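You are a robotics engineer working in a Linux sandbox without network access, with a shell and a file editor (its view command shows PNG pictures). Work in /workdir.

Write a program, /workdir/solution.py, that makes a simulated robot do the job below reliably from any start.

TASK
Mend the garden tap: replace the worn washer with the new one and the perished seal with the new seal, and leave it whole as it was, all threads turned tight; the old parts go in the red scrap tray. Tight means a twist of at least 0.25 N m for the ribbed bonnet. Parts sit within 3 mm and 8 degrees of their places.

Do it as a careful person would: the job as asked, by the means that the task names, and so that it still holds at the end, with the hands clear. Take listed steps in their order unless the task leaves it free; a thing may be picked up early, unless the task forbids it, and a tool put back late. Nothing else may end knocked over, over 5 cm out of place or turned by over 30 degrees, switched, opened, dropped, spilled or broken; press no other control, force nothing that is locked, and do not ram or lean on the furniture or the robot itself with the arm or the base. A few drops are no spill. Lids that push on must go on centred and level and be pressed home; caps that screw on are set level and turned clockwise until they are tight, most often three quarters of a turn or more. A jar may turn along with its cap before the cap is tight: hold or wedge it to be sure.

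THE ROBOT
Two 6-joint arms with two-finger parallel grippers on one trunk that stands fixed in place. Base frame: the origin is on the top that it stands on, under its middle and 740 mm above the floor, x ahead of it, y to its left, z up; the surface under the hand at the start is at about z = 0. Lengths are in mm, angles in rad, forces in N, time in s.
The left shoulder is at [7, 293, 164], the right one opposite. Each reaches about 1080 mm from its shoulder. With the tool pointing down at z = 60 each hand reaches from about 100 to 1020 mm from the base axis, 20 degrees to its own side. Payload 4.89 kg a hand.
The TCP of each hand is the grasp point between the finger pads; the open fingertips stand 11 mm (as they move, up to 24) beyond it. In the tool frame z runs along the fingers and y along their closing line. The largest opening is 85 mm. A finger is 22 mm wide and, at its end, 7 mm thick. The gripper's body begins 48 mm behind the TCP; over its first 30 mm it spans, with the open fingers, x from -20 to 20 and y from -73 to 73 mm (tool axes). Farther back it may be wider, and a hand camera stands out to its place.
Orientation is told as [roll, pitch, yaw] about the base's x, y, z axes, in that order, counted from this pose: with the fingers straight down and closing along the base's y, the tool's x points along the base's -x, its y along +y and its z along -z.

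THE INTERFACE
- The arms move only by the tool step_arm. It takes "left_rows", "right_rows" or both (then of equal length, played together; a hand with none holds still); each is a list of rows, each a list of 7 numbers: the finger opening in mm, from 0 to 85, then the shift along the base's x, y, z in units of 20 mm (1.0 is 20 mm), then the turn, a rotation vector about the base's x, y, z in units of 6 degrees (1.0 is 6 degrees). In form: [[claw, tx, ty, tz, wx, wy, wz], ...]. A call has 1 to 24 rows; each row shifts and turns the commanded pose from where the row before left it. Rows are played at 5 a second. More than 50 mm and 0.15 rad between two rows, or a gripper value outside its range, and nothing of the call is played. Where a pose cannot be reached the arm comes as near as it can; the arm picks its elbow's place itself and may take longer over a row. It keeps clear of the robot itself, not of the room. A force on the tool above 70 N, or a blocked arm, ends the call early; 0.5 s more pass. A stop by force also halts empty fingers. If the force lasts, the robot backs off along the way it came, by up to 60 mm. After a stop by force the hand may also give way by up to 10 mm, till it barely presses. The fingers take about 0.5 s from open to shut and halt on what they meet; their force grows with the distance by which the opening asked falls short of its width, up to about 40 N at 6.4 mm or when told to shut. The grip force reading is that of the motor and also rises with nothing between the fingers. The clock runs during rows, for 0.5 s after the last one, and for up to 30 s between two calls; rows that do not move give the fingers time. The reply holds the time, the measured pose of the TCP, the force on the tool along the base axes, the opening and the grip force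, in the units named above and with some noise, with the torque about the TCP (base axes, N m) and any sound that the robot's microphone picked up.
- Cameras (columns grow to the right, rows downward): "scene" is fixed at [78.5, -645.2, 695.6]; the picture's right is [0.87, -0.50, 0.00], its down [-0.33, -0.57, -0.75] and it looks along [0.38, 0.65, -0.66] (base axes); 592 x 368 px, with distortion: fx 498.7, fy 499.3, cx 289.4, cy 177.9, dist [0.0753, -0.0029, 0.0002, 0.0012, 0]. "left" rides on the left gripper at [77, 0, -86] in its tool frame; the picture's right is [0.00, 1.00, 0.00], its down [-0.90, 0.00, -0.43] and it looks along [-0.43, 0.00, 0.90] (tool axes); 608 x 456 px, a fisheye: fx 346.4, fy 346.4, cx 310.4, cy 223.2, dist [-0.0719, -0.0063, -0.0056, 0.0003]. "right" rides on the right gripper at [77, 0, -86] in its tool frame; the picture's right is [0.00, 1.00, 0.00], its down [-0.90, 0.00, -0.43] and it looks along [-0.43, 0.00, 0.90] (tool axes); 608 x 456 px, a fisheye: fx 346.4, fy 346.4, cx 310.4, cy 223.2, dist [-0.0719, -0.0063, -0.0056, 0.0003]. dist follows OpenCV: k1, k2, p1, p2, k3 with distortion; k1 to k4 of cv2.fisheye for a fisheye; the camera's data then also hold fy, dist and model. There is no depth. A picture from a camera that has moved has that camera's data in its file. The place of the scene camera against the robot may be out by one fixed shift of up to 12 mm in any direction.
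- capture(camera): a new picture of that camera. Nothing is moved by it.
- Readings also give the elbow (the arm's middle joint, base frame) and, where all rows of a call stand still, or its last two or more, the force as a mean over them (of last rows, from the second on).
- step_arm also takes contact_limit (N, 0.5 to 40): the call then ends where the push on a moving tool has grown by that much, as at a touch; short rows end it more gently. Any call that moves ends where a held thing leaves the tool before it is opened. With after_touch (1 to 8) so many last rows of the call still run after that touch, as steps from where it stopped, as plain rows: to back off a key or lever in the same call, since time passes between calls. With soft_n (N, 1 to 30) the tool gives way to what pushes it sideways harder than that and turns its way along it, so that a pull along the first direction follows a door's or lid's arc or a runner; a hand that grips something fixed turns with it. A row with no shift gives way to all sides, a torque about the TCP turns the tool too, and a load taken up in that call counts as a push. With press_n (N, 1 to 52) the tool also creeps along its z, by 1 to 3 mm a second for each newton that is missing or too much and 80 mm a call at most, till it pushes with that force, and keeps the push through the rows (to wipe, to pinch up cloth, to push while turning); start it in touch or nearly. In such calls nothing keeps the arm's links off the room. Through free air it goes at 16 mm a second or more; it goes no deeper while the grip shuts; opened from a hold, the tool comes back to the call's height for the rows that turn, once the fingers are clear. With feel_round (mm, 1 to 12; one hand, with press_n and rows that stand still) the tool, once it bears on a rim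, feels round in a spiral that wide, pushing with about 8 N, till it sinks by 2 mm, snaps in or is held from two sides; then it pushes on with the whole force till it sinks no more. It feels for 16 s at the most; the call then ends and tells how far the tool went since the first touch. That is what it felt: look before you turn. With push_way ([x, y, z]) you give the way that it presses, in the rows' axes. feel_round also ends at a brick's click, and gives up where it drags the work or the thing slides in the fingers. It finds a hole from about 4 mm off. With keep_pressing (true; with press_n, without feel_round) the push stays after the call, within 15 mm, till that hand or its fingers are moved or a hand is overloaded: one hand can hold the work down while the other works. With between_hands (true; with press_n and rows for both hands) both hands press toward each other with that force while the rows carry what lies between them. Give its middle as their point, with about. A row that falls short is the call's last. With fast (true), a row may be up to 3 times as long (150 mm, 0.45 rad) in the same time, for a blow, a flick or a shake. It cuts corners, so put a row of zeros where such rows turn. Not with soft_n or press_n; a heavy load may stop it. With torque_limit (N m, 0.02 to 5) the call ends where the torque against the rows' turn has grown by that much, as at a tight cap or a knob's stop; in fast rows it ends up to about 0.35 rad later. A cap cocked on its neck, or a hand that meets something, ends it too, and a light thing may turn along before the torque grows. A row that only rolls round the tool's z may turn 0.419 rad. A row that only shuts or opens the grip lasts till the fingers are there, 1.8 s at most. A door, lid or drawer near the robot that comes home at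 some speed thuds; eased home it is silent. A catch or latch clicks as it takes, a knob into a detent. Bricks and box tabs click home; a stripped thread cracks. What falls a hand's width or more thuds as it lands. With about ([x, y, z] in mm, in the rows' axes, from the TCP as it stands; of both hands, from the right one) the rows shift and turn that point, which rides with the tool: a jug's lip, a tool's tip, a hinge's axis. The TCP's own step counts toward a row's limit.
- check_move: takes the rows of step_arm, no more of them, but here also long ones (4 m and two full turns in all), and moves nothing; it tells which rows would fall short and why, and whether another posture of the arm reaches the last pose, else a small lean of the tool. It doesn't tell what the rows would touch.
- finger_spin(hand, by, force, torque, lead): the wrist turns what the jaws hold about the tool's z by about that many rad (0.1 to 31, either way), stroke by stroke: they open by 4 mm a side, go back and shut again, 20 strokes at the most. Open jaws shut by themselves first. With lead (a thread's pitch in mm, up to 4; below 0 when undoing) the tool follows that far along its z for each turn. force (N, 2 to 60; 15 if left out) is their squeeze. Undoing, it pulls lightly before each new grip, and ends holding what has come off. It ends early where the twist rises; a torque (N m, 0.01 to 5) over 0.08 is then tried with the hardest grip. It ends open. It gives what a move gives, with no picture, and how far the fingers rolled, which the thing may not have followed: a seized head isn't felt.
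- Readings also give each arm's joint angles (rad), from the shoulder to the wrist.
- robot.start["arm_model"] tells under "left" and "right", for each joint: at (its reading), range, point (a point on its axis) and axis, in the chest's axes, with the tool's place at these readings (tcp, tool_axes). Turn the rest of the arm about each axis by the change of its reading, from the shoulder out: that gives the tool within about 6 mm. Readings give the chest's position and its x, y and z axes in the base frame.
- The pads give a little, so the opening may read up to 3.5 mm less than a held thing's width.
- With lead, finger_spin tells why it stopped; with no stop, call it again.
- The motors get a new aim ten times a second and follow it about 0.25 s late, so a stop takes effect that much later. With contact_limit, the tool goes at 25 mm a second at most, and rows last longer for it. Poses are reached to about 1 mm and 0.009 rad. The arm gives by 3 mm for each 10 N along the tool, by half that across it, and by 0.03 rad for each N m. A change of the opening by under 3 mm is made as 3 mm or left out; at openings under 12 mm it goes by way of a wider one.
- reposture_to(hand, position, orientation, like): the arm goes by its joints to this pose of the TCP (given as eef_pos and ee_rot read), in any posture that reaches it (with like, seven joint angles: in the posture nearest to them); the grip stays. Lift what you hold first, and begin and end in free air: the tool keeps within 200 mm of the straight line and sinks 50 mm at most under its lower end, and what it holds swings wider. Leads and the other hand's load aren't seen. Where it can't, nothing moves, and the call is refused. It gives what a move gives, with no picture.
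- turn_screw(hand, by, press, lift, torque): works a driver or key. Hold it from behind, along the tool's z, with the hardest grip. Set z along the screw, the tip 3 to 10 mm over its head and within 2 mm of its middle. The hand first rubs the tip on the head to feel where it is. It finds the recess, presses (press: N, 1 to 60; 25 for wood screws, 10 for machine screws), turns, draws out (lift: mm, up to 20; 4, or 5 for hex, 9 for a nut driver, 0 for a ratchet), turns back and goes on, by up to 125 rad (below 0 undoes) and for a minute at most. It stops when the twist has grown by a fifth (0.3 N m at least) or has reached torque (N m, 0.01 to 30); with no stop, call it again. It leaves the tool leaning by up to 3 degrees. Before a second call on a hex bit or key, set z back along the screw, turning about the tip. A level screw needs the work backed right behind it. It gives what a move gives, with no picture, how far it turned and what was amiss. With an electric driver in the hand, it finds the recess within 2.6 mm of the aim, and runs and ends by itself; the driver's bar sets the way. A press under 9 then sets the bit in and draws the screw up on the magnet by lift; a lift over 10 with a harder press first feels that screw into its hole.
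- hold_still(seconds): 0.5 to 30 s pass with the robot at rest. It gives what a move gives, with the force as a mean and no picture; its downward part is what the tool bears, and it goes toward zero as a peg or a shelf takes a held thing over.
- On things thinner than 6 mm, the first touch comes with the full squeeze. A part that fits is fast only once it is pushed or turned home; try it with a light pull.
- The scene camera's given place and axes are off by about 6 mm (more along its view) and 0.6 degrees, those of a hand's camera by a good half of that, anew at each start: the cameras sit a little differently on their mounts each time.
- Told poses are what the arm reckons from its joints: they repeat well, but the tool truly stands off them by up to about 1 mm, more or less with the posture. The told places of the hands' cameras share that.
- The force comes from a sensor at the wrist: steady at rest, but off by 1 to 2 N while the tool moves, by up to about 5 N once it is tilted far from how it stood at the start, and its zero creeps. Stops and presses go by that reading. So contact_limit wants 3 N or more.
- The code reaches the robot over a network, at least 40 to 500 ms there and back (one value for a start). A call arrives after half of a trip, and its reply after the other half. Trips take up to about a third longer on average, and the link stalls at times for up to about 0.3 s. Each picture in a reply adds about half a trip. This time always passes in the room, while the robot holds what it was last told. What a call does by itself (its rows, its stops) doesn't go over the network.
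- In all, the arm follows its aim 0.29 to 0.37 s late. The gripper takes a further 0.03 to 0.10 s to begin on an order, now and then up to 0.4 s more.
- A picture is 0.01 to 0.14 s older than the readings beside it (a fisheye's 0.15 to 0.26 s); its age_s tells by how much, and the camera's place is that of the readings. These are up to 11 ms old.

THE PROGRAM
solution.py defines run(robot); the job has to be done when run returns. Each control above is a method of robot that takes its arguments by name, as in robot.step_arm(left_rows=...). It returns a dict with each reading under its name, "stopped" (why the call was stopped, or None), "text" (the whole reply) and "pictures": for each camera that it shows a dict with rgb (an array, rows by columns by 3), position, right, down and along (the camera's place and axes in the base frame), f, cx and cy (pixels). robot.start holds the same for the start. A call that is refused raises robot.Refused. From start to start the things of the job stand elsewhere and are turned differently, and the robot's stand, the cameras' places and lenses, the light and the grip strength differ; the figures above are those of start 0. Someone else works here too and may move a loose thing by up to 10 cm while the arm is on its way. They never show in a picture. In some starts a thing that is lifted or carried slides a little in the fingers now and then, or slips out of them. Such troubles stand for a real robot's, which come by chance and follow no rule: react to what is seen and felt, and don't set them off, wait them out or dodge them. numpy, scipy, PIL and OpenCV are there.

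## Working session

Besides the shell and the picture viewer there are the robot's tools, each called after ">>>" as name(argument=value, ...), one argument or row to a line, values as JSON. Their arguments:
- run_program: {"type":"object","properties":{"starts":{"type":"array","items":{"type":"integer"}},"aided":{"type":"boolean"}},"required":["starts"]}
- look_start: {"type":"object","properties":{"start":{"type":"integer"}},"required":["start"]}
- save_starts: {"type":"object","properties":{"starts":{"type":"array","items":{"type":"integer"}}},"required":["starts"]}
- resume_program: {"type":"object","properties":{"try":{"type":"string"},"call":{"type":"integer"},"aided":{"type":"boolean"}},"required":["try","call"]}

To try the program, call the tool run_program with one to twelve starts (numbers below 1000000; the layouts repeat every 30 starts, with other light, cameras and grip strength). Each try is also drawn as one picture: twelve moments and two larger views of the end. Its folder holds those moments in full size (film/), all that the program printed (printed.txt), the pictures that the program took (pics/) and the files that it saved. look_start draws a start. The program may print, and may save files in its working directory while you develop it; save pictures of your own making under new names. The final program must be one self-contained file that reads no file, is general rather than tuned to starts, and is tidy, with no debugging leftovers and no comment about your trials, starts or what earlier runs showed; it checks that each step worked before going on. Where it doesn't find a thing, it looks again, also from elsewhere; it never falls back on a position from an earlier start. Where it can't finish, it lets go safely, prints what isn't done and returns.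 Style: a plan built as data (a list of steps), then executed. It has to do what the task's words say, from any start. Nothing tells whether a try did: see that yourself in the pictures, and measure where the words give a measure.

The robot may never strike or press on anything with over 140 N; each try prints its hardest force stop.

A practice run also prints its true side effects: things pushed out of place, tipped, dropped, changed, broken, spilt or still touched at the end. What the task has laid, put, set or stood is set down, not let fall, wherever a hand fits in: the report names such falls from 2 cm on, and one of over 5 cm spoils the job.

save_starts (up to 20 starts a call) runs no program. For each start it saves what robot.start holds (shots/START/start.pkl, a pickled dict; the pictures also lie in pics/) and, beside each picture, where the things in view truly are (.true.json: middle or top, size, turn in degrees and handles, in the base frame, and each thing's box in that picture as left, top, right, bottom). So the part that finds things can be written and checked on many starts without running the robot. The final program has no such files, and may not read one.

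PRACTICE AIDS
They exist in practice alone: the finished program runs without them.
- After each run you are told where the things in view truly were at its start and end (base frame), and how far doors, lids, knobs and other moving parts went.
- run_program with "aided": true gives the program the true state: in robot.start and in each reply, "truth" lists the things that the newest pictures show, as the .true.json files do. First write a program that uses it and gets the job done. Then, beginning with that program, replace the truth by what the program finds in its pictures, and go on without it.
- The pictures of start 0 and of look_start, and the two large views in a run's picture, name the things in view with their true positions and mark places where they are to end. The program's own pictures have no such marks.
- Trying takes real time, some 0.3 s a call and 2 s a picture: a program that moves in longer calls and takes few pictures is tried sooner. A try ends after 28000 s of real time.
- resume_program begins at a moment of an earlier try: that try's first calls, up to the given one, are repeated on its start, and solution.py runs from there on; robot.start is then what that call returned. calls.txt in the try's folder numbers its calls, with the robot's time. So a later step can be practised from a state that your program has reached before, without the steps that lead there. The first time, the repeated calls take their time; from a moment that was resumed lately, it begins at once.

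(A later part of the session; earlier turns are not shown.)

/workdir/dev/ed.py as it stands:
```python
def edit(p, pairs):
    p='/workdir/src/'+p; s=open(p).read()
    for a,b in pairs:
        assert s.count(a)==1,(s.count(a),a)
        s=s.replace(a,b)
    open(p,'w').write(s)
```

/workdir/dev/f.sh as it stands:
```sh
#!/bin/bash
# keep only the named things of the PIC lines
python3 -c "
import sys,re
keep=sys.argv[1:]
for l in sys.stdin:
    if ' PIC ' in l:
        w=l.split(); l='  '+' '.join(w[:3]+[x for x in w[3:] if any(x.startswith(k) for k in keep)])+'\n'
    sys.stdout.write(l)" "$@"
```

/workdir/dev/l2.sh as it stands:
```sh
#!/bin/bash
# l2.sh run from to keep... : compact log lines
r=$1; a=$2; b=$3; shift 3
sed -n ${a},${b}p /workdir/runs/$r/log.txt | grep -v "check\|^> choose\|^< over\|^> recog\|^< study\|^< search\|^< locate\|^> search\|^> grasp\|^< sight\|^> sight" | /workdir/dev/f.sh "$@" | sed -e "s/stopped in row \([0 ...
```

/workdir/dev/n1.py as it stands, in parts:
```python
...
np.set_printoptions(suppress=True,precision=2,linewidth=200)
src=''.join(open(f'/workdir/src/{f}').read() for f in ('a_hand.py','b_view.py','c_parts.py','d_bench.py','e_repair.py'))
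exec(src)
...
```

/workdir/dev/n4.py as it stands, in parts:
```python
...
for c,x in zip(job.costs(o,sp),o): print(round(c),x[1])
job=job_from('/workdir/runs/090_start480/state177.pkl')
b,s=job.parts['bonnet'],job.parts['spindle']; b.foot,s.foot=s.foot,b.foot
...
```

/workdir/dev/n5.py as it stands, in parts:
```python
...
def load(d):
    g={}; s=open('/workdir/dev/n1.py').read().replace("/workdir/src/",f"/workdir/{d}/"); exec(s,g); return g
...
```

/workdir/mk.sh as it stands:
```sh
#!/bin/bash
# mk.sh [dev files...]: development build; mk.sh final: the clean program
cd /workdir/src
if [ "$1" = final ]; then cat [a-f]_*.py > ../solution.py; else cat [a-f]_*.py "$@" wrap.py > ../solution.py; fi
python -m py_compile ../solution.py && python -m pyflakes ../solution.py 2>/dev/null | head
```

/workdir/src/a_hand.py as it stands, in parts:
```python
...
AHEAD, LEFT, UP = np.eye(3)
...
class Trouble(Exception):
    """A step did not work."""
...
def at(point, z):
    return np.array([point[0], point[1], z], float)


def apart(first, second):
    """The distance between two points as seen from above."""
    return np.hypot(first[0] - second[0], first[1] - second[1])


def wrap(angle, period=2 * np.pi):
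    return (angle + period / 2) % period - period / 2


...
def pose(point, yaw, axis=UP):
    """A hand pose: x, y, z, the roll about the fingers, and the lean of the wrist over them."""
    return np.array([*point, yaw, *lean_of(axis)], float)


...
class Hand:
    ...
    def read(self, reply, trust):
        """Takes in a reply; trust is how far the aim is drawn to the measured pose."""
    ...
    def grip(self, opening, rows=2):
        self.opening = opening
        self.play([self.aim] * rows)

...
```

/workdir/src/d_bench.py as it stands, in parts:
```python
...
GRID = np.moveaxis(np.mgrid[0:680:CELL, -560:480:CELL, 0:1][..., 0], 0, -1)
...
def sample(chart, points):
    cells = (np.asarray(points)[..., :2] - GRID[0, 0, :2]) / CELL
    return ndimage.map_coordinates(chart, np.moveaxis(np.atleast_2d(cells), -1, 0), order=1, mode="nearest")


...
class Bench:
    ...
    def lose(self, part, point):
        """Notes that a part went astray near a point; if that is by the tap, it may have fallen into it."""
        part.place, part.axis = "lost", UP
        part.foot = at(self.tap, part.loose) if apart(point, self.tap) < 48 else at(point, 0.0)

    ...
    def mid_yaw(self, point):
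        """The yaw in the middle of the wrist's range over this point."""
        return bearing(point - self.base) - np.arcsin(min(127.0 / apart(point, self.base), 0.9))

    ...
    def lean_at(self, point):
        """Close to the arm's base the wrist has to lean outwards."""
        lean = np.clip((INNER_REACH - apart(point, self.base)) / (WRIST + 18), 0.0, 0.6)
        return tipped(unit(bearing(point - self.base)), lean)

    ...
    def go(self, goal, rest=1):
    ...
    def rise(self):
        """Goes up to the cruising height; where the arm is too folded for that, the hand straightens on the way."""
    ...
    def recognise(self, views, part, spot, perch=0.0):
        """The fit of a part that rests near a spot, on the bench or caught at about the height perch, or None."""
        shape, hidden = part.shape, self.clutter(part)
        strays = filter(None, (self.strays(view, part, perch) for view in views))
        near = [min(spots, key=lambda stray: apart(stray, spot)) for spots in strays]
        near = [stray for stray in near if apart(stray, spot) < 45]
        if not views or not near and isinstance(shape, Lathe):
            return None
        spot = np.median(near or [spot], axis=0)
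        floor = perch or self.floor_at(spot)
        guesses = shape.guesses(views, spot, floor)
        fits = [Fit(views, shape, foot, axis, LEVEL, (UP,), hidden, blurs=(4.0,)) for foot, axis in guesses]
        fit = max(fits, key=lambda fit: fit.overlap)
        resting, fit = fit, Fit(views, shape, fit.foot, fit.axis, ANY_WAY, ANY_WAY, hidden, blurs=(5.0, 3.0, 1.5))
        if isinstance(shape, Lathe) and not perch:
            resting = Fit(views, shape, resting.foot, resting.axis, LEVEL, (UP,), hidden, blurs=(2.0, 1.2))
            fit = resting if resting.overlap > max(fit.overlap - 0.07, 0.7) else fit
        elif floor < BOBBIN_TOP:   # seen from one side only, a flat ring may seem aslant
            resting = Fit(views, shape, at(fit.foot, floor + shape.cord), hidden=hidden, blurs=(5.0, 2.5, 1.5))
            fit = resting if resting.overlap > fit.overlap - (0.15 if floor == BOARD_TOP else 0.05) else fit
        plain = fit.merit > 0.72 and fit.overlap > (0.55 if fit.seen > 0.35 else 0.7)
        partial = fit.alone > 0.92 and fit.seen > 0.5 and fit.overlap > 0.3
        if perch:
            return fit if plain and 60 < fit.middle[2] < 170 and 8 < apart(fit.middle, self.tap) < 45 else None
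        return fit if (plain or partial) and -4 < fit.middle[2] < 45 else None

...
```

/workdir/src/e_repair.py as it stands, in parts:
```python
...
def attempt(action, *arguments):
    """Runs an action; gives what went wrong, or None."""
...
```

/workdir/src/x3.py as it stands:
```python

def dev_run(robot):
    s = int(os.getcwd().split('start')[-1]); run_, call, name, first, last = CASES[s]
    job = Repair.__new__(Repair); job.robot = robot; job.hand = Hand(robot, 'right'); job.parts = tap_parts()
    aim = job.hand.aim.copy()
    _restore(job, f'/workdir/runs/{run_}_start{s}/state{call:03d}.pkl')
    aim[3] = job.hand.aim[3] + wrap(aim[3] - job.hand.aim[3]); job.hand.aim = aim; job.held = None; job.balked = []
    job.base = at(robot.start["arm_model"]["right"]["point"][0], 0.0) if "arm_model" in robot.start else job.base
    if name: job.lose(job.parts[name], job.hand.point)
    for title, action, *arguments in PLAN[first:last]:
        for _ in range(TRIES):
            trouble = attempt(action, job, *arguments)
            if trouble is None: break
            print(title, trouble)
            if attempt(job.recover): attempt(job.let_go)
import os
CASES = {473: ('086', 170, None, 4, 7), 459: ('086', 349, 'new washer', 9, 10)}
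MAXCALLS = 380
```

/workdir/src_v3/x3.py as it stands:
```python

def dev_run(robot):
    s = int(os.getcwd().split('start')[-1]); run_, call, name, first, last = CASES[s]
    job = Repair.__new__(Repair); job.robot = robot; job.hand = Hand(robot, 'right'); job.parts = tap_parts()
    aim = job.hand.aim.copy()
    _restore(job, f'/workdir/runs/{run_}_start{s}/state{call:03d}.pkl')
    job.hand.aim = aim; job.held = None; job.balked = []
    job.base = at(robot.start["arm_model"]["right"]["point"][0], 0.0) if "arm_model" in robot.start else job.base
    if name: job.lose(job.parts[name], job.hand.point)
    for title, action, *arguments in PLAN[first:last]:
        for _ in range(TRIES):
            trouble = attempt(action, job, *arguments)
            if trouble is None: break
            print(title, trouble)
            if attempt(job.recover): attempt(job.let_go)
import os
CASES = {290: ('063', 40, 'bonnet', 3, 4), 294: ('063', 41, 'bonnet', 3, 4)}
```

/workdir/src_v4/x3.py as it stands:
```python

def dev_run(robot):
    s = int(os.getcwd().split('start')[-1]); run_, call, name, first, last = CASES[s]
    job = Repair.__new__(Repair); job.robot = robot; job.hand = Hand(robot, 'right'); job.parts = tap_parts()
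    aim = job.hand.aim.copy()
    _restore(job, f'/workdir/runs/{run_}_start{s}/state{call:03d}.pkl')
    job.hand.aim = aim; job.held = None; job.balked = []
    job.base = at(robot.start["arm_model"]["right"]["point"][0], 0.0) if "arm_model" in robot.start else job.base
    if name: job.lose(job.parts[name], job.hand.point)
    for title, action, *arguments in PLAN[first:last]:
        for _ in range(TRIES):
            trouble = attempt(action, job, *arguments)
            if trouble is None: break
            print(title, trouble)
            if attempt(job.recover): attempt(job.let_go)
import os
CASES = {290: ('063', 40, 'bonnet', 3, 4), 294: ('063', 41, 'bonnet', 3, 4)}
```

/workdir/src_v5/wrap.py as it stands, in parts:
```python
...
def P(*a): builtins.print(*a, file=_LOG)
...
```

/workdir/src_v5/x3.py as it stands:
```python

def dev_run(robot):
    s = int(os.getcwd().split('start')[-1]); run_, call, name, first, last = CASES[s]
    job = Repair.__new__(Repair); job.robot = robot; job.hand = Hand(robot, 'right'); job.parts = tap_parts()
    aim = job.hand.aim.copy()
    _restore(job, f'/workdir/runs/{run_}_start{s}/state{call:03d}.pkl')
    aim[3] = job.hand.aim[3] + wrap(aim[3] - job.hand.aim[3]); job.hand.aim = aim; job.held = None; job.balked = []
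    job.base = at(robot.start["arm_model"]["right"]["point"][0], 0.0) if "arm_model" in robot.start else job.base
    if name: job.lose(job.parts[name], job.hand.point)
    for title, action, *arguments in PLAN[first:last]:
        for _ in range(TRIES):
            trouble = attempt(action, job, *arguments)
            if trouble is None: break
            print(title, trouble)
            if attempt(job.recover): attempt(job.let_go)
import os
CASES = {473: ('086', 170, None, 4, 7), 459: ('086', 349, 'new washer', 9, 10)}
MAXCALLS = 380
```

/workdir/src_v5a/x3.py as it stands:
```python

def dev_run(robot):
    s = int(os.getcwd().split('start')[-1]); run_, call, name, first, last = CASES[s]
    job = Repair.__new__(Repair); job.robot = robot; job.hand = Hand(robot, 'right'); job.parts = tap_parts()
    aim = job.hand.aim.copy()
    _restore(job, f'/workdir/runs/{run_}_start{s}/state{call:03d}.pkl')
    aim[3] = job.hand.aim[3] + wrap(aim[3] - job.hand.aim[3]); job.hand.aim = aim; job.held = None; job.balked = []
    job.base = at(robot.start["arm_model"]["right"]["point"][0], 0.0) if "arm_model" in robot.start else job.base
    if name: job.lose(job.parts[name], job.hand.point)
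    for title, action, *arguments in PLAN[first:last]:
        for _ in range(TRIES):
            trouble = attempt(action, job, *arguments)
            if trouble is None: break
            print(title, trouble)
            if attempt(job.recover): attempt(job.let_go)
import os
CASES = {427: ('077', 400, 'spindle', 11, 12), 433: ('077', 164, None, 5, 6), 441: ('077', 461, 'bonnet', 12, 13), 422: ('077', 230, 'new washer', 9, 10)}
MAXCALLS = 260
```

```bash
cd /workdir && python - <<'E'
exec(open('/workdir/dev/ed.py').read())
edit('d_bench.py',[('max(fit.overlap - 0.07, 0.7)','max(fit.overlap - 0.2 / len(views), 0.7)')])
s=open('/workdir/src/x3.py').read()
s=s.replace("    if name: job.lose","    if s == 480: job.parts['bonnet'].foot, job.parts['spindle'].foot = job.parts['spindle'].foot, job.parts['bonnet'].foot; job.parts['bonnet'].twist = job.parts['spindle'].twist = 0.0\n    job.hand.opening = job.hand.width\n    if name: job.lose")
s=s.replace("CASES = {473: ('086', 170, None, 4, 7), 459: ('086', 349, 'new washer', 9, 10)}","CASES = {480: ('090', 177, 'new seal', 8, 9), 497: ('090', 84, 'spindle', 4, 5)}").replace("MAXCALLS = 380","MAXCALLS = 200")
open('/workdir/src/x3.py','w').write(s)
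E
./mk.sh x3.py
```

```text
(no output)
```

>>> resume_program(
  try="089_start480",
  call=252,
  aided=true,
)

```text
start 480: the program ran to its end; ended at 513 s after 18 calls; force stops 0; side effects: none; picture: runs/092_start480/film.png
truly, at the start (base frame, mm): new washer middle [427.0, -39.0, 16.0], turned 81.0 degrees; new seal middle [307.0, -209.0, 21.0], turned -127.0 degrees; brass spindle middle [268.0, -50.0, 125.0], turned -90.0 degrees; ribbed bonnet middle [268.0, -50.0, 110.0], turned -90.0 degrees; blue handwheel middle [268.0, -50.0, 152.0], turned -90.0 degrees; perished seal middle [268.0, -50.0, 90.0], turned -90.0 degrees; tap scrap top [288.0, 200.0, 4.0], turned -90.0 degrees; garden tap leaflet middle [560.0, -97.0, 133.0], turned -92.0 degrees; red scrap tray middle [288.0, 200.0, 11.0], turned -90.0 degrees; lid middle [678.0, 430.0, 153.0], turned -90.0 degrees; steel parts dish middle [648.0, -570.0, 21.0], turned -90.0 degrees
truly, at the end (base frame, mm): 
hang the new seal on the neck operands could not be broadcast together with shapes (6,) (3,) 
hang the new seal on the neck operands could not be broadcast together with shapes (6,) (3,) 
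hang the new seal on the neck operands could not be broadcast together with shapes (6,) (3,) 
hang the new seal on the neck operands could not be broadcast together with shapes (6,) (3,) 
hang the new seal on the neck operands could not be broadcast together with shapes (6,) (3,) 
hang the new seal on the neck operands could not be broadcast together with shapes (6,) (3,)
```

>>> resume_program(
  try="089_start497",
  call=94,
  aided=true,
)

```text
start 497: the program ran to its end; ended at 203 s after 40 calls; force stops 0; side effects: none; picture: runs/093_start497/film.png
truly, at the start (base frame, mm): new washer middle [94.0, -210.0, 16.0], turned -29.0 degrees; new seal middle [220.0, -211.0, 21.0], turned -91.0 degrees; ribbed bonnet middle [218.0, -50.0, 110.0], turned -90.0 degrees; blue handwheel middle [218.0, -50.0, 152.0], turned -90.0 degrees; perished seal middle [218.0, -50.0, 90.0], turned -90.0 degrees; tap scrap top [238.0, 200.0, 4.0], turned -90.0 degrees; garden tap leaflet middle [502.0, -177.0, 133.0], turned -96.0 degrees; steel parts dish middle [598.0, -570.0, 21.0], turned -90.0 degrees; lid middle [628.0, 430.0, 153.0], turned -90.0 degrees
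truly, at the end (base frame, mm): new washer middle [94.0, -210.0, 16.0], turned -29.0 degrees; new seal middle [220.0, -211.0, 21.0], turned -91.0 degrees; brass spindle middle [416.0, -78.0, 28.0], turned -47.0 degrees; ribbed bonnet middle [129.0, -104.0, 19.0], turned 122.0 degrees; blue handwheel middle [320.0, -24.0, 11.0], turned -30.0 degrees; worn washer middle [218.0, -50.0, 104.0], turned -90.0 degrees; perished seal middle [218.0, -50.0, 90.0], turned -90.0 degrees; tap scrap top [238.0, 200.0, 4.0], turned -90.0 degrees; garden tap leaflet middle [502.0, -177.0, 133.0], turned -96.0 degrees; single bobbin block middle [220.0, -211.0, 11.0], turned -91.0 degrees; red scrap tray middle [238.0, 200.0, 11.0], turned -90.0 degrees
```

```bash
cd /workdir && head -40 runs/092_start480/log.txt | cut -c1-200; dev/l2.sh 093_start497 1 120 spindle
```

```text
> hang_new_seal [] 
> take_new_seal [] 
> find_new_seal [] 
> locate ['new seal'] 
> search ['new seal'] 
> study ['new seal', [408.9, -213.0, 0.0]] 
  #1 check right hand would fall short: row 1 (row 1: the arm would meet the robot's body; short by 101.0 mm and 0.0 rad; another posture of the arm reaches the 
<! study ValueError('operands could not be broadcast together with shapes (6,) (3,) ') Traceback (most recent call last):
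  File "solution.py", line 1895, in g
    try: r = _f(self, *a, **k)
             ~~^^^^^^^^^^^^^^^
  File "solution.py", line 980, in study
    views, shape = self.views_round(spot, part), part.shape
                   ~~~~~~~~~~~~~~~~^^^^^^^^^^^^
  File "solution.py", line 915, in views_round
    self.rise()
    ~~~~~~~~~^^
  File "solution.py", line 873, in rise
    self.hand.move(pose(goal[:3], goal[3], self.lean_at(goal)), step=15.0)
                                           ~~~~~~~~~~~~^^^^^^
  File "solution.py", line 779, in lean_at
    return tipped(unit(bearing(point - self.base)), lean)
                               ~~~~~~^~~~~~~~~~~
ValueError: operands could not be broadcast together with shapes (6,) (3,) 

<! search ValueError('operands could not be broadcast together with shapes (6,) (3,) ') Traceback (most recent call last):
  File "solution.py", line 1895, in g
    try: r = _f(self, *a, **k)
             ~~^^^^^^^^^^^^^^^
  File "solution.py", line 998, in search
    views = next(filter(None, (self.study(part, spot) for spot in tried)), [])
  File "solution.py", line 998, in <genexpr>
    views = next(filter(None, (self.study(part, spot) for spot in tried)), [])
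                               ~~~~~~~~~~^^^^^^^^^^^^
  File "solution.py", line 1895, in g
    try: r = _f(self, *a, **k)
             ~~^^^^^^^^^^^^^^^
  File "solution.py", line 980, in study
    views, shape = self.views_round(spot, part), part.shape
                   ~~~~~~~~~~~~~~~~^^^^^^^^^^^^
> take_off ['spindle'] 
> study ['spindle',[282.4,-90.1,0.0]] 
  #2 step13 t165 [282.5,-89.7,169.1] [-0.002,-0.004,-2.094] F [0.8,-0.5,0.7] Tz 0.01 w 70.0  
  #3 PIC 1 spindle[416,-78,28]/43
  #5 step7 t168 [282.3,-89.6,169.1] [0.003,0.005,0.005] F [0.7,-0.5,-0.2] Tz 0.0 w 70.0  
  #6 PIC 2 spindle[416,-78,28]/43
  #8 step7 t170 [282.3,-89.5,168.9] [0.0,-0.001,2.096] F [0.8,-0.6,0.1] Tz 0.0 w 70.0  
  #9 PIC 3 spindle[416,-78,28]/43
   AT spindle lost [282.4  -90.1   30.25] tilt 0 way 0 
  #10 step1 t171 [282.4,-89.5,168.9] [0.0,-0.001,2.095] F [1.0,-0.6,-0.3] Tz 0.0 w 70.0  
  #12 step16 t175 [282.2,-90.4,329.7] [0.005,0.002,0.0] F [0.9,-0.6,0.2] Tz -0.01 w 84.8  
  #13 PIC 4 spindle[416,-78,28]/43
> study ['spindle',[240.2,-80.03,0.0]] 
  #15 step16 t180 [240.5,-79.4,169.4] [-0.005,-0.004,-2.093] F [0.8,-0.7,0.9] Tz 0.02 w 70.0  
  #16 PIC 5 spindle[416,-78,28]/43
  #18 step7 t182 [240.2,-80.1,169.5] [0.0,0.003,-0.002] F [0.4,-0.7,0.8] Tz 0.01 w 70.0  
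  #19 PIC 6 spindle[416,-78,28]/43
  #21 step7 t184 [240.2,-80.1,169.3] [0.003,0.001,2.096] F [0.6,-0.5,0.6] Tz 0.0 w 70.0  
  #22 PIC 7 spindle[416,-78,28]/43
   AT spindle lost [282.4  -90.1   30.25] tilt 0 way 0 
> study ['spindle',[244.02,-1.79,0.0]] 
  #24 step9 t188 [244.2,-1.7,169.5] [-0.002,-0.001,3.138] F [0.2,-1.4,0.5] Tz -0.01 w 70.0  
  #25 PIC 8 spindle[416,-78,28]/43
  #27 step7 t190 [244.3,-1.9,169.4] [0.0,0.0,1.042] F [0.8,-1.0,0.3] Tz 0.0 w 70.0  
  #28 PIC 9 spindle[416,-78,28]/43
  #30 step7 t192 [244.2,-1.8,169.1] [-0.003,-0.002,-1.049] F [0.7,-0.8,0.6] Tz 0.01 w 70.0  
  #31 PIC 10
   AT spindle lost [282.4  -90.1   30.25] tilt 0 way 0 [sc 0.30 al 0.98 seen 0.73 ov 0.26]
> study ['spindle',[424.64,-76.97,0.0]] 
  #33 step10 t198 [399.4,-131.7,135.3] [0.002,-0.002,0.003] F [0.7,-0.4,0.7] Tz 0.02 w 70.0  
  #34 PIC 11 spindle[416,-78,28]/43
  #36 step5 t200 [424.6,-76.6,135.5] [0.002,-0.002,0.003] F [0.7,-0.6,0.6] Tz 0.0 w 70.0  
  #37 PIC 12 spindle[416,-78,28]/43
  #39 step5 t202 [400.0,-22.0,135.6] [0.0,0.003,0.002] F [0.4,-0.8,1.0] Tz 0.01 w 70.0  
  #40 PIC 13 spindle[416,-78,28]/43
< recognise ('FIT',[397.91,-78.79,5.4],[0.61,0.05,0.79],38.01,0.99,0.96,0.99)
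   AT spindle bench [416.48 -77.32  29.24] tilt 38 way 5 [sc 0.84 al 0.79 seen 1.00 ov 0.64]
STATE after take_off call 40
```

```bash
cd /workdir && python - <<'E'
exec(open('/workdir/dev/ed.py').read())
edit('d_bench.py',[('self.lean_at(goal)), step=15.0)','self.lean_at(goal[:3])), step=15.0)')])
s=open('/workdir/src/x3.py').read()
s=s.replace("import os\n","    if name and 'seal' not in name:\n        for _ in range(3):\n            t = attempt(job.fetch, job.parts[name]); print('fetch', t)\n            if t is None: break\n            attempt(job.recover)\n        attempt(job.recover)\nimport os\n")
open('/workdir/src/x3.py','w').write(s)
E
./mk.sh x3.py
```

```text
(no output)
```

>>> resume_program(
  try="089_start497",
  call=94,
  aided=true,
)

```text
start 497: the program ran to its end; ended at 329 s after 126 calls; force stops 0; side effects: none; picture: runs/094_start497/film.png
truly, at the start (base frame, mm): new washer middle [94.0, -210.0, 16.0], turned -29.0 degrees; new seal middle [220.0, -211.0, 21.0], turned -91.0 degrees; ribbed bonnet middle [218.0, -50.0, 110.0], turned -90.0 degrees; blue handwheel middle [218.0, -50.0, 152.0], turned -90.0 degrees; perished seal middle [218.0, -50.0, 90.0], turned -90.0 degrees; tap scrap top [238.0, 200.0, 4.0], turned -90.0 degrees; garden tap leaflet middle [502.0, -177.0, 133.0], turned -96.0 degrees; steel parts dish middle [598.0, -570.0, 21.0], turned -90.0 degrees; lid middle [628.0, 430.0, 153.0], turned -90.0 degrees
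truly, at the end (base frame, mm): new washer middle [94.0, -210.0, 16.0], turned -29.0 degrees; new seal middle [220.0, -211.0, 21.0], turned -91.0 degrees; brass spindle middle [312.0, -112.0, 30.0], turned -71.0 degrees; ribbed bonnet middle [129.0, -104.0, 19.0], turned 122.0 degrees; blue handwheel middle [320.0, -24.0, 11.0], turned -30.0 degrees; worn washer middle [218.0, -50.0, 104.0], turned -90.0 degrees; perished seal middle [218.0, -50.0, 90.0], turned -90.0 degrees; tap scrap top [238.0, 200.0, 4.0], turned -90.0 degrees; single bobbin block middle [220.0, -211.0, 11.0], turned -91.0 degrees; garden tap leaflet middle [503.0, -177.0, 133.0], turned -96.0 degrees; red scrap tray middle [238.0, 200.0, 11.0], turned -90.0 degrees
fetch None
```

>>> resume_program(
  try="089_start480",
  call=252,
  aided=true,
)

```text
start 480: the program ran to its end; ended at 523 s after 20 calls; force stops 0; side effects: none; picture: runs/095_start480/film.png
truly, at the start (base frame, mm): new washer middle [427.0, -39.0, 16.0], turned 81.0 degrees; new seal middle [307.0, -209.0, 21.0], turned -127.0 degrees; brass spindle middle [268.0, -50.0, 125.0], turned -90.0 degrees; ribbed bonnet middle [268.0, -50.0, 110.0], turned -90.0 degrees; blue handwheel middle [268.0, -50.0, 152.0], turned -90.0 degrees; perished seal middle [268.0, -50.0, 90.0], turned -90.0 degrees; tap scrap top [288.0, 200.0, 4.0], turned -90.0 degrees; garden tap leaflet middle [560.0, -97.0, 133.0], turned -92.0 degrees; red scrap tray middle [288.0, 200.0, 11.0], turned -90.0 degrees; lid middle [678.0, 430.0, 153.0], turned -90.0 degrees; steel parts dish middle [648.0, -570.0, 21.0], turned -90.0 degrees
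truly, at the end (base frame, mm): 
hang the new seal on the neck the new seal is not to be seen
hang the new seal on the neck the arm did not get there
hang the new seal on the neck the arm did not get there
hang the new seal on the neck the arm did not get there
hang the new seal on the neck the arm did not get there
hang the new seal on the neck the arm did not get there
```

```bash
cd /workdir && head -50 runs/095_start480/log.txt | cut -c1-260; dev/l2.sh 094_start497 68 260 spindle | cut -c1-130
```

```text
> hang_new_seal [] 
> take_new_seal [] 
> find_new_seal [] 
> locate ['new seal'] 
> search ['new seal'] 
> study ['new seal', [408.9, -213.0, 0.0]] 
  #1 check right hand would fall short: row 1 (row 1: the arm would meet the robot's body; short by 101.0 mm and 0.0 rad; another posture of the arm reaches the 
  #2 step7 t508 [409.1, -212.9, 156.5] [-0.003, -0.003, 0.23] F [0.3, -0.3, -0.2] Tz -0.02 w 30.8  
  #3 check right hand would fall short: row 4, 5, 6 (row 4: joint 6 at its end (1 is at the shoulder); short by 1.0 mm and 0.436 rad; another posture of the arm 
  #4 check right hand would fall short: row 4, 5, 6, 7 (row 4: joint 6 at its end (1 is at the shoulder); short by 1.0 mm and 0.628 rad; another posture of the a
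  #5 check right hand would fall short: row 4, 5, 6, 7 (row 4: joint 6 at its end (1 is at the shoulder); short by 2.0 mm and 0.716 rad; another posture of the a
> recognise [[], 'new seal', [408.9, -213.0, 0.0], 0.0] 
< study []
   AT new seal lost [ 408.9 -213.     0. ] tilt 0 way 0 
  #6 check right hand would fall short: row 4, 5, 6, 7 (row 4: joint 6 at its end (1 is at the shoulder); short by 17.0 mm and 0.628 rad; another posture of the 
  #7 check right hand would fall short: row 4, 5, 6, 7 (row 4: joint 6 at its end (1 is at the shoulder); short by 20.0 mm and 0.663 rad; another posture of the 
  #8 check right hand would fall short: row 4, 5, 6, 7 (row 4: joint 6 at its end (1 is at the shoulder); short by 33.0 mm and 0.75 rad; another posture of the a
  #9 check right hand would fall short: row 3, 4, 5, 6, 7 (row 3: joint 6 at its end (1 is at the shoulder); short by 8.0 mm and 0.105 rad; another posture of th
  #10 check right hand would fall short: row 4, 5, 6, 7 (row 4: joint 6 at its end (1 is at the shoulder); short by 57.0 mm and 0.977 rad; another posture of the 
  #11 check right hand would fall short: row 4 (row 4: joint 6 at its end (1 is at the shoulder); short by 58.0 mm and 0.785 rad; another posture of the arm reach
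  #12 check right hand would fall short: row 4, 5, 6, 7 (row 4: joint 6 at its end (1 is at the shoulder); short by 15.0 mm and 0.471 rad; another posture of the 
  #13 check right hand would fall short: row 4, 5, 6, 7 (row 4: joint 6 at its end (1 is at the shoulder); short by 18.0 mm and 0.611 rad; another posture of the 
  #14 check right hand would fall short: row 3, 4, 5 (row 3: joint 6 at its end (1 is at the shoulder); short by 19.0 mm and 0.262 rad; another posture of the arm
  #15 check right hand would fall short: row 4, 5, 6, 7 (row 4: joint 6 at its end (1 is at the shoulder); short by 31.0 mm and 0.803 rad; another posture of the 
<! search Trouble('the new seal is not to be seen') 
<! locate Trouble('the new seal is not to be seen') 
<! find_new_seal Trouble('the new seal is not to be seen') 
<! take_new_seal Trouble('the new seal is not to be seen') 
<! hang_new_seal Trouble('the new seal is not to be seen') 
> recover [] 
> hang_new_seal [] 
> on_neck ['new seal'] 
  #16 step24 t518 [347.6, -142.5, 161.1] [-0.007, -0.007, -2.639] F [0.1, -0.4, 0.0] Tz -0.01 w 46.0  ['right hand out of reach, approached as far as the arm can: row 22 (row 22: joint 6 at its end (1 is at the sho']
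<! on_neck Trouble('the arm did not get there') 
<! hang_new_seal Trouble('the arm did not get there') 
> recover [] 
> hang_new_seal [] 
> on_neck ['new seal'] 
  #17 step24 t519 [347.6, -142.7, 161.1] [-0.012, 0.0, -2.637] F [0.3, -0.5, 0.0] Tz 0.0 w 46.0  ['right hand out of reach, approached as far as the arm can: row 1 (row 1: joint 6 at its end (1 is at the shoul']
<! on_neck Trouble('the arm did not get there') 
<! hang_new_seal Trouble('the arm did not get there') 
> recover [] 
> hang_new_seal [] 
> on_neck ['new seal'] 
  #18 step24 t521 [348.0, -143.7, 161.1] [-0.012, 0.0, -2.646] F [0.2, -0.7, 0.2] Tz 0.0 w 46.0  ['right hand out of reach, approached as far as the arm can: row 1 (row 1: joint 6 at its end (1 is at the shoul']
<! on_neck Trouble('the arm did not get there') 
<! hang_new_seal Trouble('the arm did not get there') 
> recover [] 
> hang_new_seal [] 
> on_neck ['new seal'] 
  #42 step5 t209 [372.9,-133.7,135.0] [-0.004,-0.005,-0.002] F [0.6,0.1,0.7] Tz 0.0 w 70.0  
  #43 PIC 14 spindle[416,-78,28]/43
  #45 step5 t211 [397.6,-78.2,134.7] [0.002,-0.002,0.007] F [0.7,-0.3,1.8] Tz 0.0 w 70.0  
  #46 PIC 15 spindle[416,-78,28]/43
  #48 step5 t213 [373.3,-24.0,135.0] [0.0,-0.002,-0.001] F [0.5,-1.0,0.8] Tz 0.01 w 70.0  
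  #49 PIC 16 spindle[416,-78,28]/43
< recognise ('FIT',[398.97,-78.62,4.92],[0.57,0.05,0.82],34.97,0.99,0.94,0.97)
   AT spindle bench [416.25 -77.18  29.71] tilt 35 way 5 [sc 0.95 al 0.75 seen 0.95 ov 0.71]
> turn_up ['spindle'] 
  #50 step1 t217 [373.4,-24.1,169.2] [0.002,-0.003,-0.001] F [1.2,-0.7,0.0] Tz -0.01 w 70.0  
< choose [412.32,-77.5,49.08,0.08,0.03,-0.35]
  #52 step4 t219 [412.3,-78.1,168.9] [-0.003,-0.347,0.085] F [1.0,-1.2,0.2] Tz 0.06 w 32.0  
  #53 step2 t220 [412.6,-77.0,168.8] [-0.003,-0.347,0.085] F [0.2,-1.2,-0.2] Tz 0.06 w 32.0  
  #54 step2 t221 [412.6,-77.1,168.8] [-0.003,-0.347,0.085] F [0.6,-1.0,0.4] Tz 0.05 w 32.0  
  #55 step24 t227 [412.2,-77.6,97.8] [-0.003,-0.347,0.085] F [0.6,-0.6,0.0] Tz 0.05 w 32.0 {cl: 3.0} 
  #56 step24 t232 [412.0,-78.0,62.1] [-0.003,-0.347,0.085] F [0.2,-0.8,0.0] Tz 0.05 w 32.0 {cl: 3.0} 
  #57 step9 t234 [411.9,-77.8,54.6] [-0.003,-0.347,0.085] F [-0.2,0.0,0.2] Tz 0.01 w 32.0 {cl: 3.0} ['TOUCH 7l']
  #58 step1 t235 [411.9,-78.1,56.8] [-0.003,-0.347,0.085] F [0.1,-0.7,0.0] Tz 0.04 w 32.0  
  #59 step2 t237 [411.9,-78.0,56.8] [-0.003,-0.347,0.085] F [0.5,-0.8,0.1] Tz 0.04 w 12.8  
< grasp True
  #60 step4 t238 [412.0,-77.8,76.3] [-0.003,-0.347,0.085] F [0.9,-1.2,-1.4] Tz 0.04 w 12.8  
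  #62 step3 t239 [411.7,-77.8,203.5] [-0.004,-0.347,0.084] F [0.4,-1.3,-1.2] Tz 0.05 w 12.8  
> put_aside [] 
< choose [333.71,104.54,25.97,1.05,-0.61,0.35]
  #65 step12 t243 [333.3,104.6,203.0] [0.004,0.7,1.047] F [1.5,0.1,1.5] Tz -0.09 w 12.8  
  #66 PIC 17 spindle[322,85,185]/103
> set_down [[333.71,104.54,25.97,1.05,-0.61,0.35],'bench'] 
  #67 step4 t245 [334.2,104.5,47.6] [0.002,0.7,1.045] F [1.3,0.4,1.3] Tz -0.07 w 12.8  
  #68 step20 t247 [334.1,104.8,27.9] [0.002,0.7,1.045] F [0.9,0.4,3.5] Tz -0.01 w 12.8 {cl: 3.0} ['TOUCH 8l']
> release ['bench'] 
  #69 step2 t248 [334.1,104.8,27.9] [0.002,0.702,1.045] F [0.7,0.4,2.7] Tz 0.0 w 32.4  
  #70 step8 t250 [334.2,104.8,104.4] [0.002,0.7,1.045] F [1.4,0.7,2.2] Tz -0.06 w 32.4  
> locate ['spindle'] 
> study ['spindle',[308.23,60.4,11.37]] 
  #72 step2 t252 [334.5,105.2,169.7] [0.002,0.698,1.045] F [1.6,1.1,2.1] Tz -0.05 w 32.4  
  #74 step17 t256 [309.0,60.3,168.9] [-0.005,0.007,-1.045] F [0.5,-0.2,0.5] Tz -0.01 w 70.4  
  #75 PIC 18 spindle[330,81,8]/97
  #77 step7 t258 [308.5,60.5,168.9] [0.002,0.002,1.051] F [0.6,-0.2,0.5] Tz 0.01 w 70.4  
  #78 PIC 19 spindle[330,81,8]/97
  #80 step7 t260 [308.5,60.6,168.8] [-0.005,0.0,-3.14] F [0.6,-0.5,0.9] Tz 0.0 w 70.4  
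  #81 PIC 20 spindle[330,81,8]/97
< recognise ('FIT',[318.42,54.53,11.37],[0.41,0.91,-0.09],95.11,0.97,0.99,1.0)
   AT spindle bench [330.74  82.03   8.67] tilt 95 way 66 [sc 0.97 al 0.99 seen 1.00 ov 0.87]
> turn_up ['spindle'] 
  #82 step1 t264 [308.5,60.5,168.8] [-0.005,0.0,3.142] F [0.6,-0.3,0.5] Tz 0.01 w 70.4  
< choose [336.4,94.69,23.45,1.15,-0.91,0.41]
  #84 step17 t268 [335.2,93.6,169.1] [-0.007,1.002,1.14] F [1.6,0.4,2.5] Tz -0.13 w 32.4  
  #85 step2 t270 [336.7,95.1,169.0] [-0.003,1.002,1.141] F [1.6,0.6,3.0] Tz -0.12 w 32.4  
  #86 step2 t271 [336.4,94.3,168.9] [-0.005,1.002,1.141] F [1.9,1.4,2.9] Tz -0.1 w 32.4  
  #87 step24 t276 [336.4,94.5,51.4] [-0.003,1.002,1.141] F [1.5,0.4,2.4] Tz -0.11 w 32.4 {cl: 3.0} 
  #88 step11 t279 [336.3,94.2,25.4] [-0.003,1.002,1.141] F [1.9,0.6,2.6] Tz -0.13 w 32.4 {cl: 3.0} 
  #89 step2 t281 [336.4,94.3,25.4] [-0.005,1.002,1.141] F [2.2,0.5,3.0] Tz -0.14 w 12.8  
< grasp True
  #90 step4 t282 [336.3,94.4,45.1] [-0.003,1.002,1.141] F [1.7,0.9,1.6] Tz -0.12 w 12.8  
  #92 step4 t284 [336.4,94.7,204.7] [-0.003,1.0,1.141] F [1.8,0.9,2.2] Tz -0.11 w 12.8  
> put_aside [] 
< choose [312.0,-94.13,42.22,-1.57,-0.66,-0.0]
  #94 step22 t289 [311.2,-94.7,201.7] [-0.002,-0.658,-1.569] F [0.9,0.3,0.7] Tz -0.04 w 12.8  
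  #95 PIC 21 spindle[311,-113,188]/2
> set_down [[312.0,-94.13,42.22,-1.57,-0.66,-0.0],'bench'] 
  #96 step4 t291 [311.8,-94.3,63.5] [-0.003,-0.658,-1.568] F [0.7,0.5,1.0] Tz -0.03 w 12.8  
  #97 step20 t293 [311.8,-94.2,43.5] [-0.003,-0.658,-1.568] F [1.2,0.3,1.8] Tz -0.09 w 12.8 {cl: 3.0} ['TOUCH 8l']
> release ['bench'] 
  #98 step2 t294 [311.9,-94.2,43.4] [-0.003,-0.658,-1.568] F [1.1,0.7,1.6] Tz -0.07 w 31.6  
  #99 step5 t296 [311.3,-94.5,92.3] [-0.003,-0.658,-1.568] F [0.1,0.3,1.1] Tz -0.01 w 31.6  
> locate ['spindle'] 
> study ['spindle',[311.72,-112.07,0.0]] 
  #101 step2 t297 [311.3,-94.0,168.7] [-0.003,-0.656,-1.567] F [0.7,-0.4,1.3] Tz -0.04 w 31.6  
  #103 step8 t300 [311.1,-112.3,168.9] [0.0,0.002,-2.099] F [0.4,-1.0,0.9] Tz 0.01 w 70.8  
  #104 PIC 22 spindle[312,-111,30]
  #106 step7 t302 [312.0,-112.4,168.8] [0.002,-0.005,-0.002] F [0.9,-0.2,0.7] Tz -0.01 w 70.8  
  #107 PIC 23 spindle[312,-111,30]
  #109 step7 t304 [312.0,-112.1,168.7] [0.003,-0.002,2.098] F [0.7,-1.0,0.6] Tz 0.01 w 70.8  
  #110 PIC 24 spindle[312,-111,30]
< recognise ('FIT',[312.27,-111.16,0.0],[0.0,0.0,1.0],0.0,0.95,1.0,1.0)
   AT spindle bench [ 312.27 -111.16   30.25] tilt 0 way 0 [sc 0.95 al 1.00 seen 1.00 ov 0.85]
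> pick_up ['spindle'] {'just_seen': True}
< choose [312.27,-111.16,55.5,0.0,0.0,0.0]
  #112 step18 t311 [312.2,-111.1,122.7] [0.0,0.0,-0.005] F [0.7,-0.4,-0.2] Tz 0.01 w 31.6  
  #113 PIC 25 spindle[312,-111,30]
   AT spindle bench [ 312.16 -111.06   30.25] tilt 0 way 0 [sc 0.98 al 1.00 seen 1.00 ov 0.90]
  #114 step2 t313 [311.4,-110.8,96.2] [0.0,0.0,-0.003] F [0.9,-0.3,0.3] Tz 0.02 w 31.6  
  #115 step2 t314 [312.5,-110.7,96.1] [0.0,0.0,0.005] F [0.6,0.0,0.7] Tz 0.0 w 31.6  
  #116 step2 t315 [312.5,-110.7,96.1] [0.0,0.0,0.005] F [0.7,-0.2,0.6] Tz 0.0 w 31.6  
  #117 step11 t318 [312.3,-111.5,55.5] [0.0,0.0,0.005] F [0.3,-0.3,0.5] Tz 0.02 w 31.6 {cl: 4.0} 
  #118 step2 t319 [312.3,-111.5,55.5] [0.0,0.0,0.005] F [0.4,-0.3,0.8] Tz 0.02 w 12.8  
< grasp True
< pick_up True
> recover [] 
  #119 step4 t321 [311.9,-111.4,202.9] [-0.002,0.0,0.003] F [1.0,-0.4,-0.4] Tz -0.03 w 12.8  
> put_aside [] 
< choose [312.14,-112.0,55.5,0.0,0.0,0.0]
  #121 step2 t322 [312.6,-112.5,202.5] [0.0,0.0,0.005] F [1.4,-0.4,-0.1] Tz -0.02 w 12.8  
  #122 PIC 26 spindle[312,-113,177]
> set_down [[312.14,-112.0,55.5,0.0,0.0,0.0],'bench'] 
  #123 step3 t324 [312.2,-112.0,78.2] [0.002,-0.005,-0.005] F [0.8,-0.4,0.3] Tz 0.01 w 12.8  
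  #124 step20 t326 [312.3,-111.9,55.1] [0.0,-0.005,-0.005] F [0.6,0.1,0.7] Tz 0.02 w 12.8 {cl: 3.0} ['TOUCH 9l']
> release ['bench'] 
  #125 step2 t327 [312.4,-111.9,55.1] [0.004,0.003,0.003] F [1.0,-0.4,0.5] Tz 0.02 w 31.6  
  #126 step4 t329 [311.9,-112.0,93.2] [0.004,0.003,0.003] F [0.4,0.0,0.0] Tz -0.02 w 31.6  
```

```bash
cd /workdir && python - <<'E'
import pickle
print(pickle.load(open('/workdir/runs/090_start480/state177.pkl','rb'))['aim'])
s=open('/workdir/src/x3.py').read()
s=s.replace("aim[3] = job.hand.aim[3] + wrap(aim[3] - job.hand.aim[3]);","y = job.mid_yaw(aim[:3]) - robot.start['right_joint angles'][6]; P('yaw', aim[3], y); aim[3] = y + wrap(aim[3] - y);")
open('/workdir/src/x3.py','w').write(s)
E
./mk.sh x3.py
```

```text
[ 2.88281396e+02  1.75719844e+02  1.20000000e+02  3.40618781e+00
 -2.67420058e-03  3.14074688e-04]
```

>>> resume_program(
  try="089_start480",
  call=252,
  aided=true,
)

```text
start 480: the program ran to its end; ended at 573 s after 34 calls; force stops 0; side effects: none; picture: runs/096_start480/film.png
truly, at the start (base frame, mm): new washer middle [427.0, -39.0, 16.0], turned 81.0 degrees; new seal middle [307.0, -209.0, 21.0], turned -127.0 degrees; brass spindle middle [268.0, -50.0, 125.0], turned -90.0 degrees; ribbed bonnet middle [268.0, -50.0, 110.0], turned -90.0 degrees; blue handwheel middle [268.0, -50.0, 152.0], turned -90.0 degrees; perished seal middle [268.0, -50.0, 90.0], turned -90.0 degrees; tap scrap top [288.0, 200.0, 4.0], turned -90.0 degrees; garden tap leaflet middle [560.0, -97.0, 133.0], turned -92.0 degrees; red scrap tray middle [288.0, 200.0, 11.0], turned -90.0 degrees; lid middle [678.0, 430.0, 153.0], turned -90.0 degrees; steel parts dish middle [648.0, -570.0, 21.0], turned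 -90.0 degrees
truly, at the end (base frame, mm): new washer middle [427.0, -39.0, 16.0], turned 81.0 degrees; new seal middle [268.0, -49.0, 98.0], turned -60.0 degrees; brass spindle middle [177.0, 19.0, 30.0], turned 1.0 degrees; ribbed bonnet middle [363.0, -96.0, 19.0], turned 161.0 degrees; blue handwheel middle [162.0, -68.0, 11.0], turned 0.0 degrees; worn washer middle [288.0, 228.0, 20.0], turned 0.0 degrees; perished seal middle [286.0, 173.0, 6.0], turned 120.0 degrees; tap scrap top [288.0, 199.0, 4.0], turned -90.0 degrees; single bobbin block middle [306.0, -209.0, 11.0], turned -126.0 degrees; red scrap tray middle [288.0, 199.0, 11.0], turned -90.0 degrees; garden tap leaflet middle [560.0, -97.0, 133.0], turned -92.0 degrees
```

```bash
cd /workdir && cat > src/x12.py <<'E'

import os, random
_rnd = random.Random(int(os.getcwd().split('start')[-1]))
_names = ['spindle', 'bonnet', 'worn washer', 'new washer', 'old seal', 'new seal']; _rnd.shuffle(_names)
_todo = set(_names[:3])
def _divert(name):
    f = getattr(Repair, name)
    def g(self, *a, **k):
        part = self.held
        if part is not None and part.name in _todo and part is self.parts[part.name]:
            _todo.discard(part.name)
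            edge = GRID[(np.abs(self.room - 8) < 3) & (GRID[..., 0] > self.tap[0] + 70) & (GRID[..., 0] < 600) & (np.abs(GRID[..., 1] - self.tap[1]) < 220)]
            edge = [p for p in edge if sample(self.room, p + 25 * AHEAD)[0] < -10 and apart(p, self.base) > 330 and all(apart(p, q.foot) > 60 for q in self.parts.values() if q.place == 'bench')]
            if edge:
                spot = _rnd.choice(edge) + _rnd.uniform(-4, 14) * AHEAD
                self.rise(); goal = pose(at(spot, part.grip + _rnd.uniform(45, 80)), _rnd.uniform(-0.3, 0.3))
                self.go(goal); self.hand.grip(part.opening, rows=6); P('DROP', part.name, self.hand.point)
                self.held = None; self.lose(part, spot - _rnd.choice([0, 70]) * AHEAD)
                raise Trouble(f'DROPPED {part.name}')
        return f(self, *a, **k)
    setattr(Repair, name, g)
for _n in ('put_aside', 'put_in_tray', 'offer', 'gauge_held_seal'):
    setattr(Handling if _n in vars(Handling) else Repair, _n + '_0', getattr(Repair, _n))
    _divert(_n)
MAXCALLS = 800
E
sed -i 's/^    setattr(Handling if.*$//' src/x12.py
python - <<'E'
s=open('/workdir/src/x12.py').read()
s=s.replace("    setattr(Repair, name, g)","    setattr(Handling if name in vars(Handling) else Repair, name, g)").replace("    _divert(_n)\n","    _divert(_n)\n").replace("def g(self, *a, **k):","def g(self, *a, **k):")
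open('/workdir/src/x12.py','w').write(s)
E
./mk.sh x12.py; tail -32 src/x12.py | tail -8
```

```text
                self.held = None; self.lose(part, spot - _rnd.choice([0, 70]) * AHEAD)
                raise Trouble(f'DROPPED {part.name}')
        return f(self, *a, **k)
    setattr(Handling if name in vars(Handling) else Repair, name, g)
for _n in ('put_aside', 'put_in_tray', 'offer', 'gauge_held_seal'):

    _divert(_n)
MAXCALLS = 800
```

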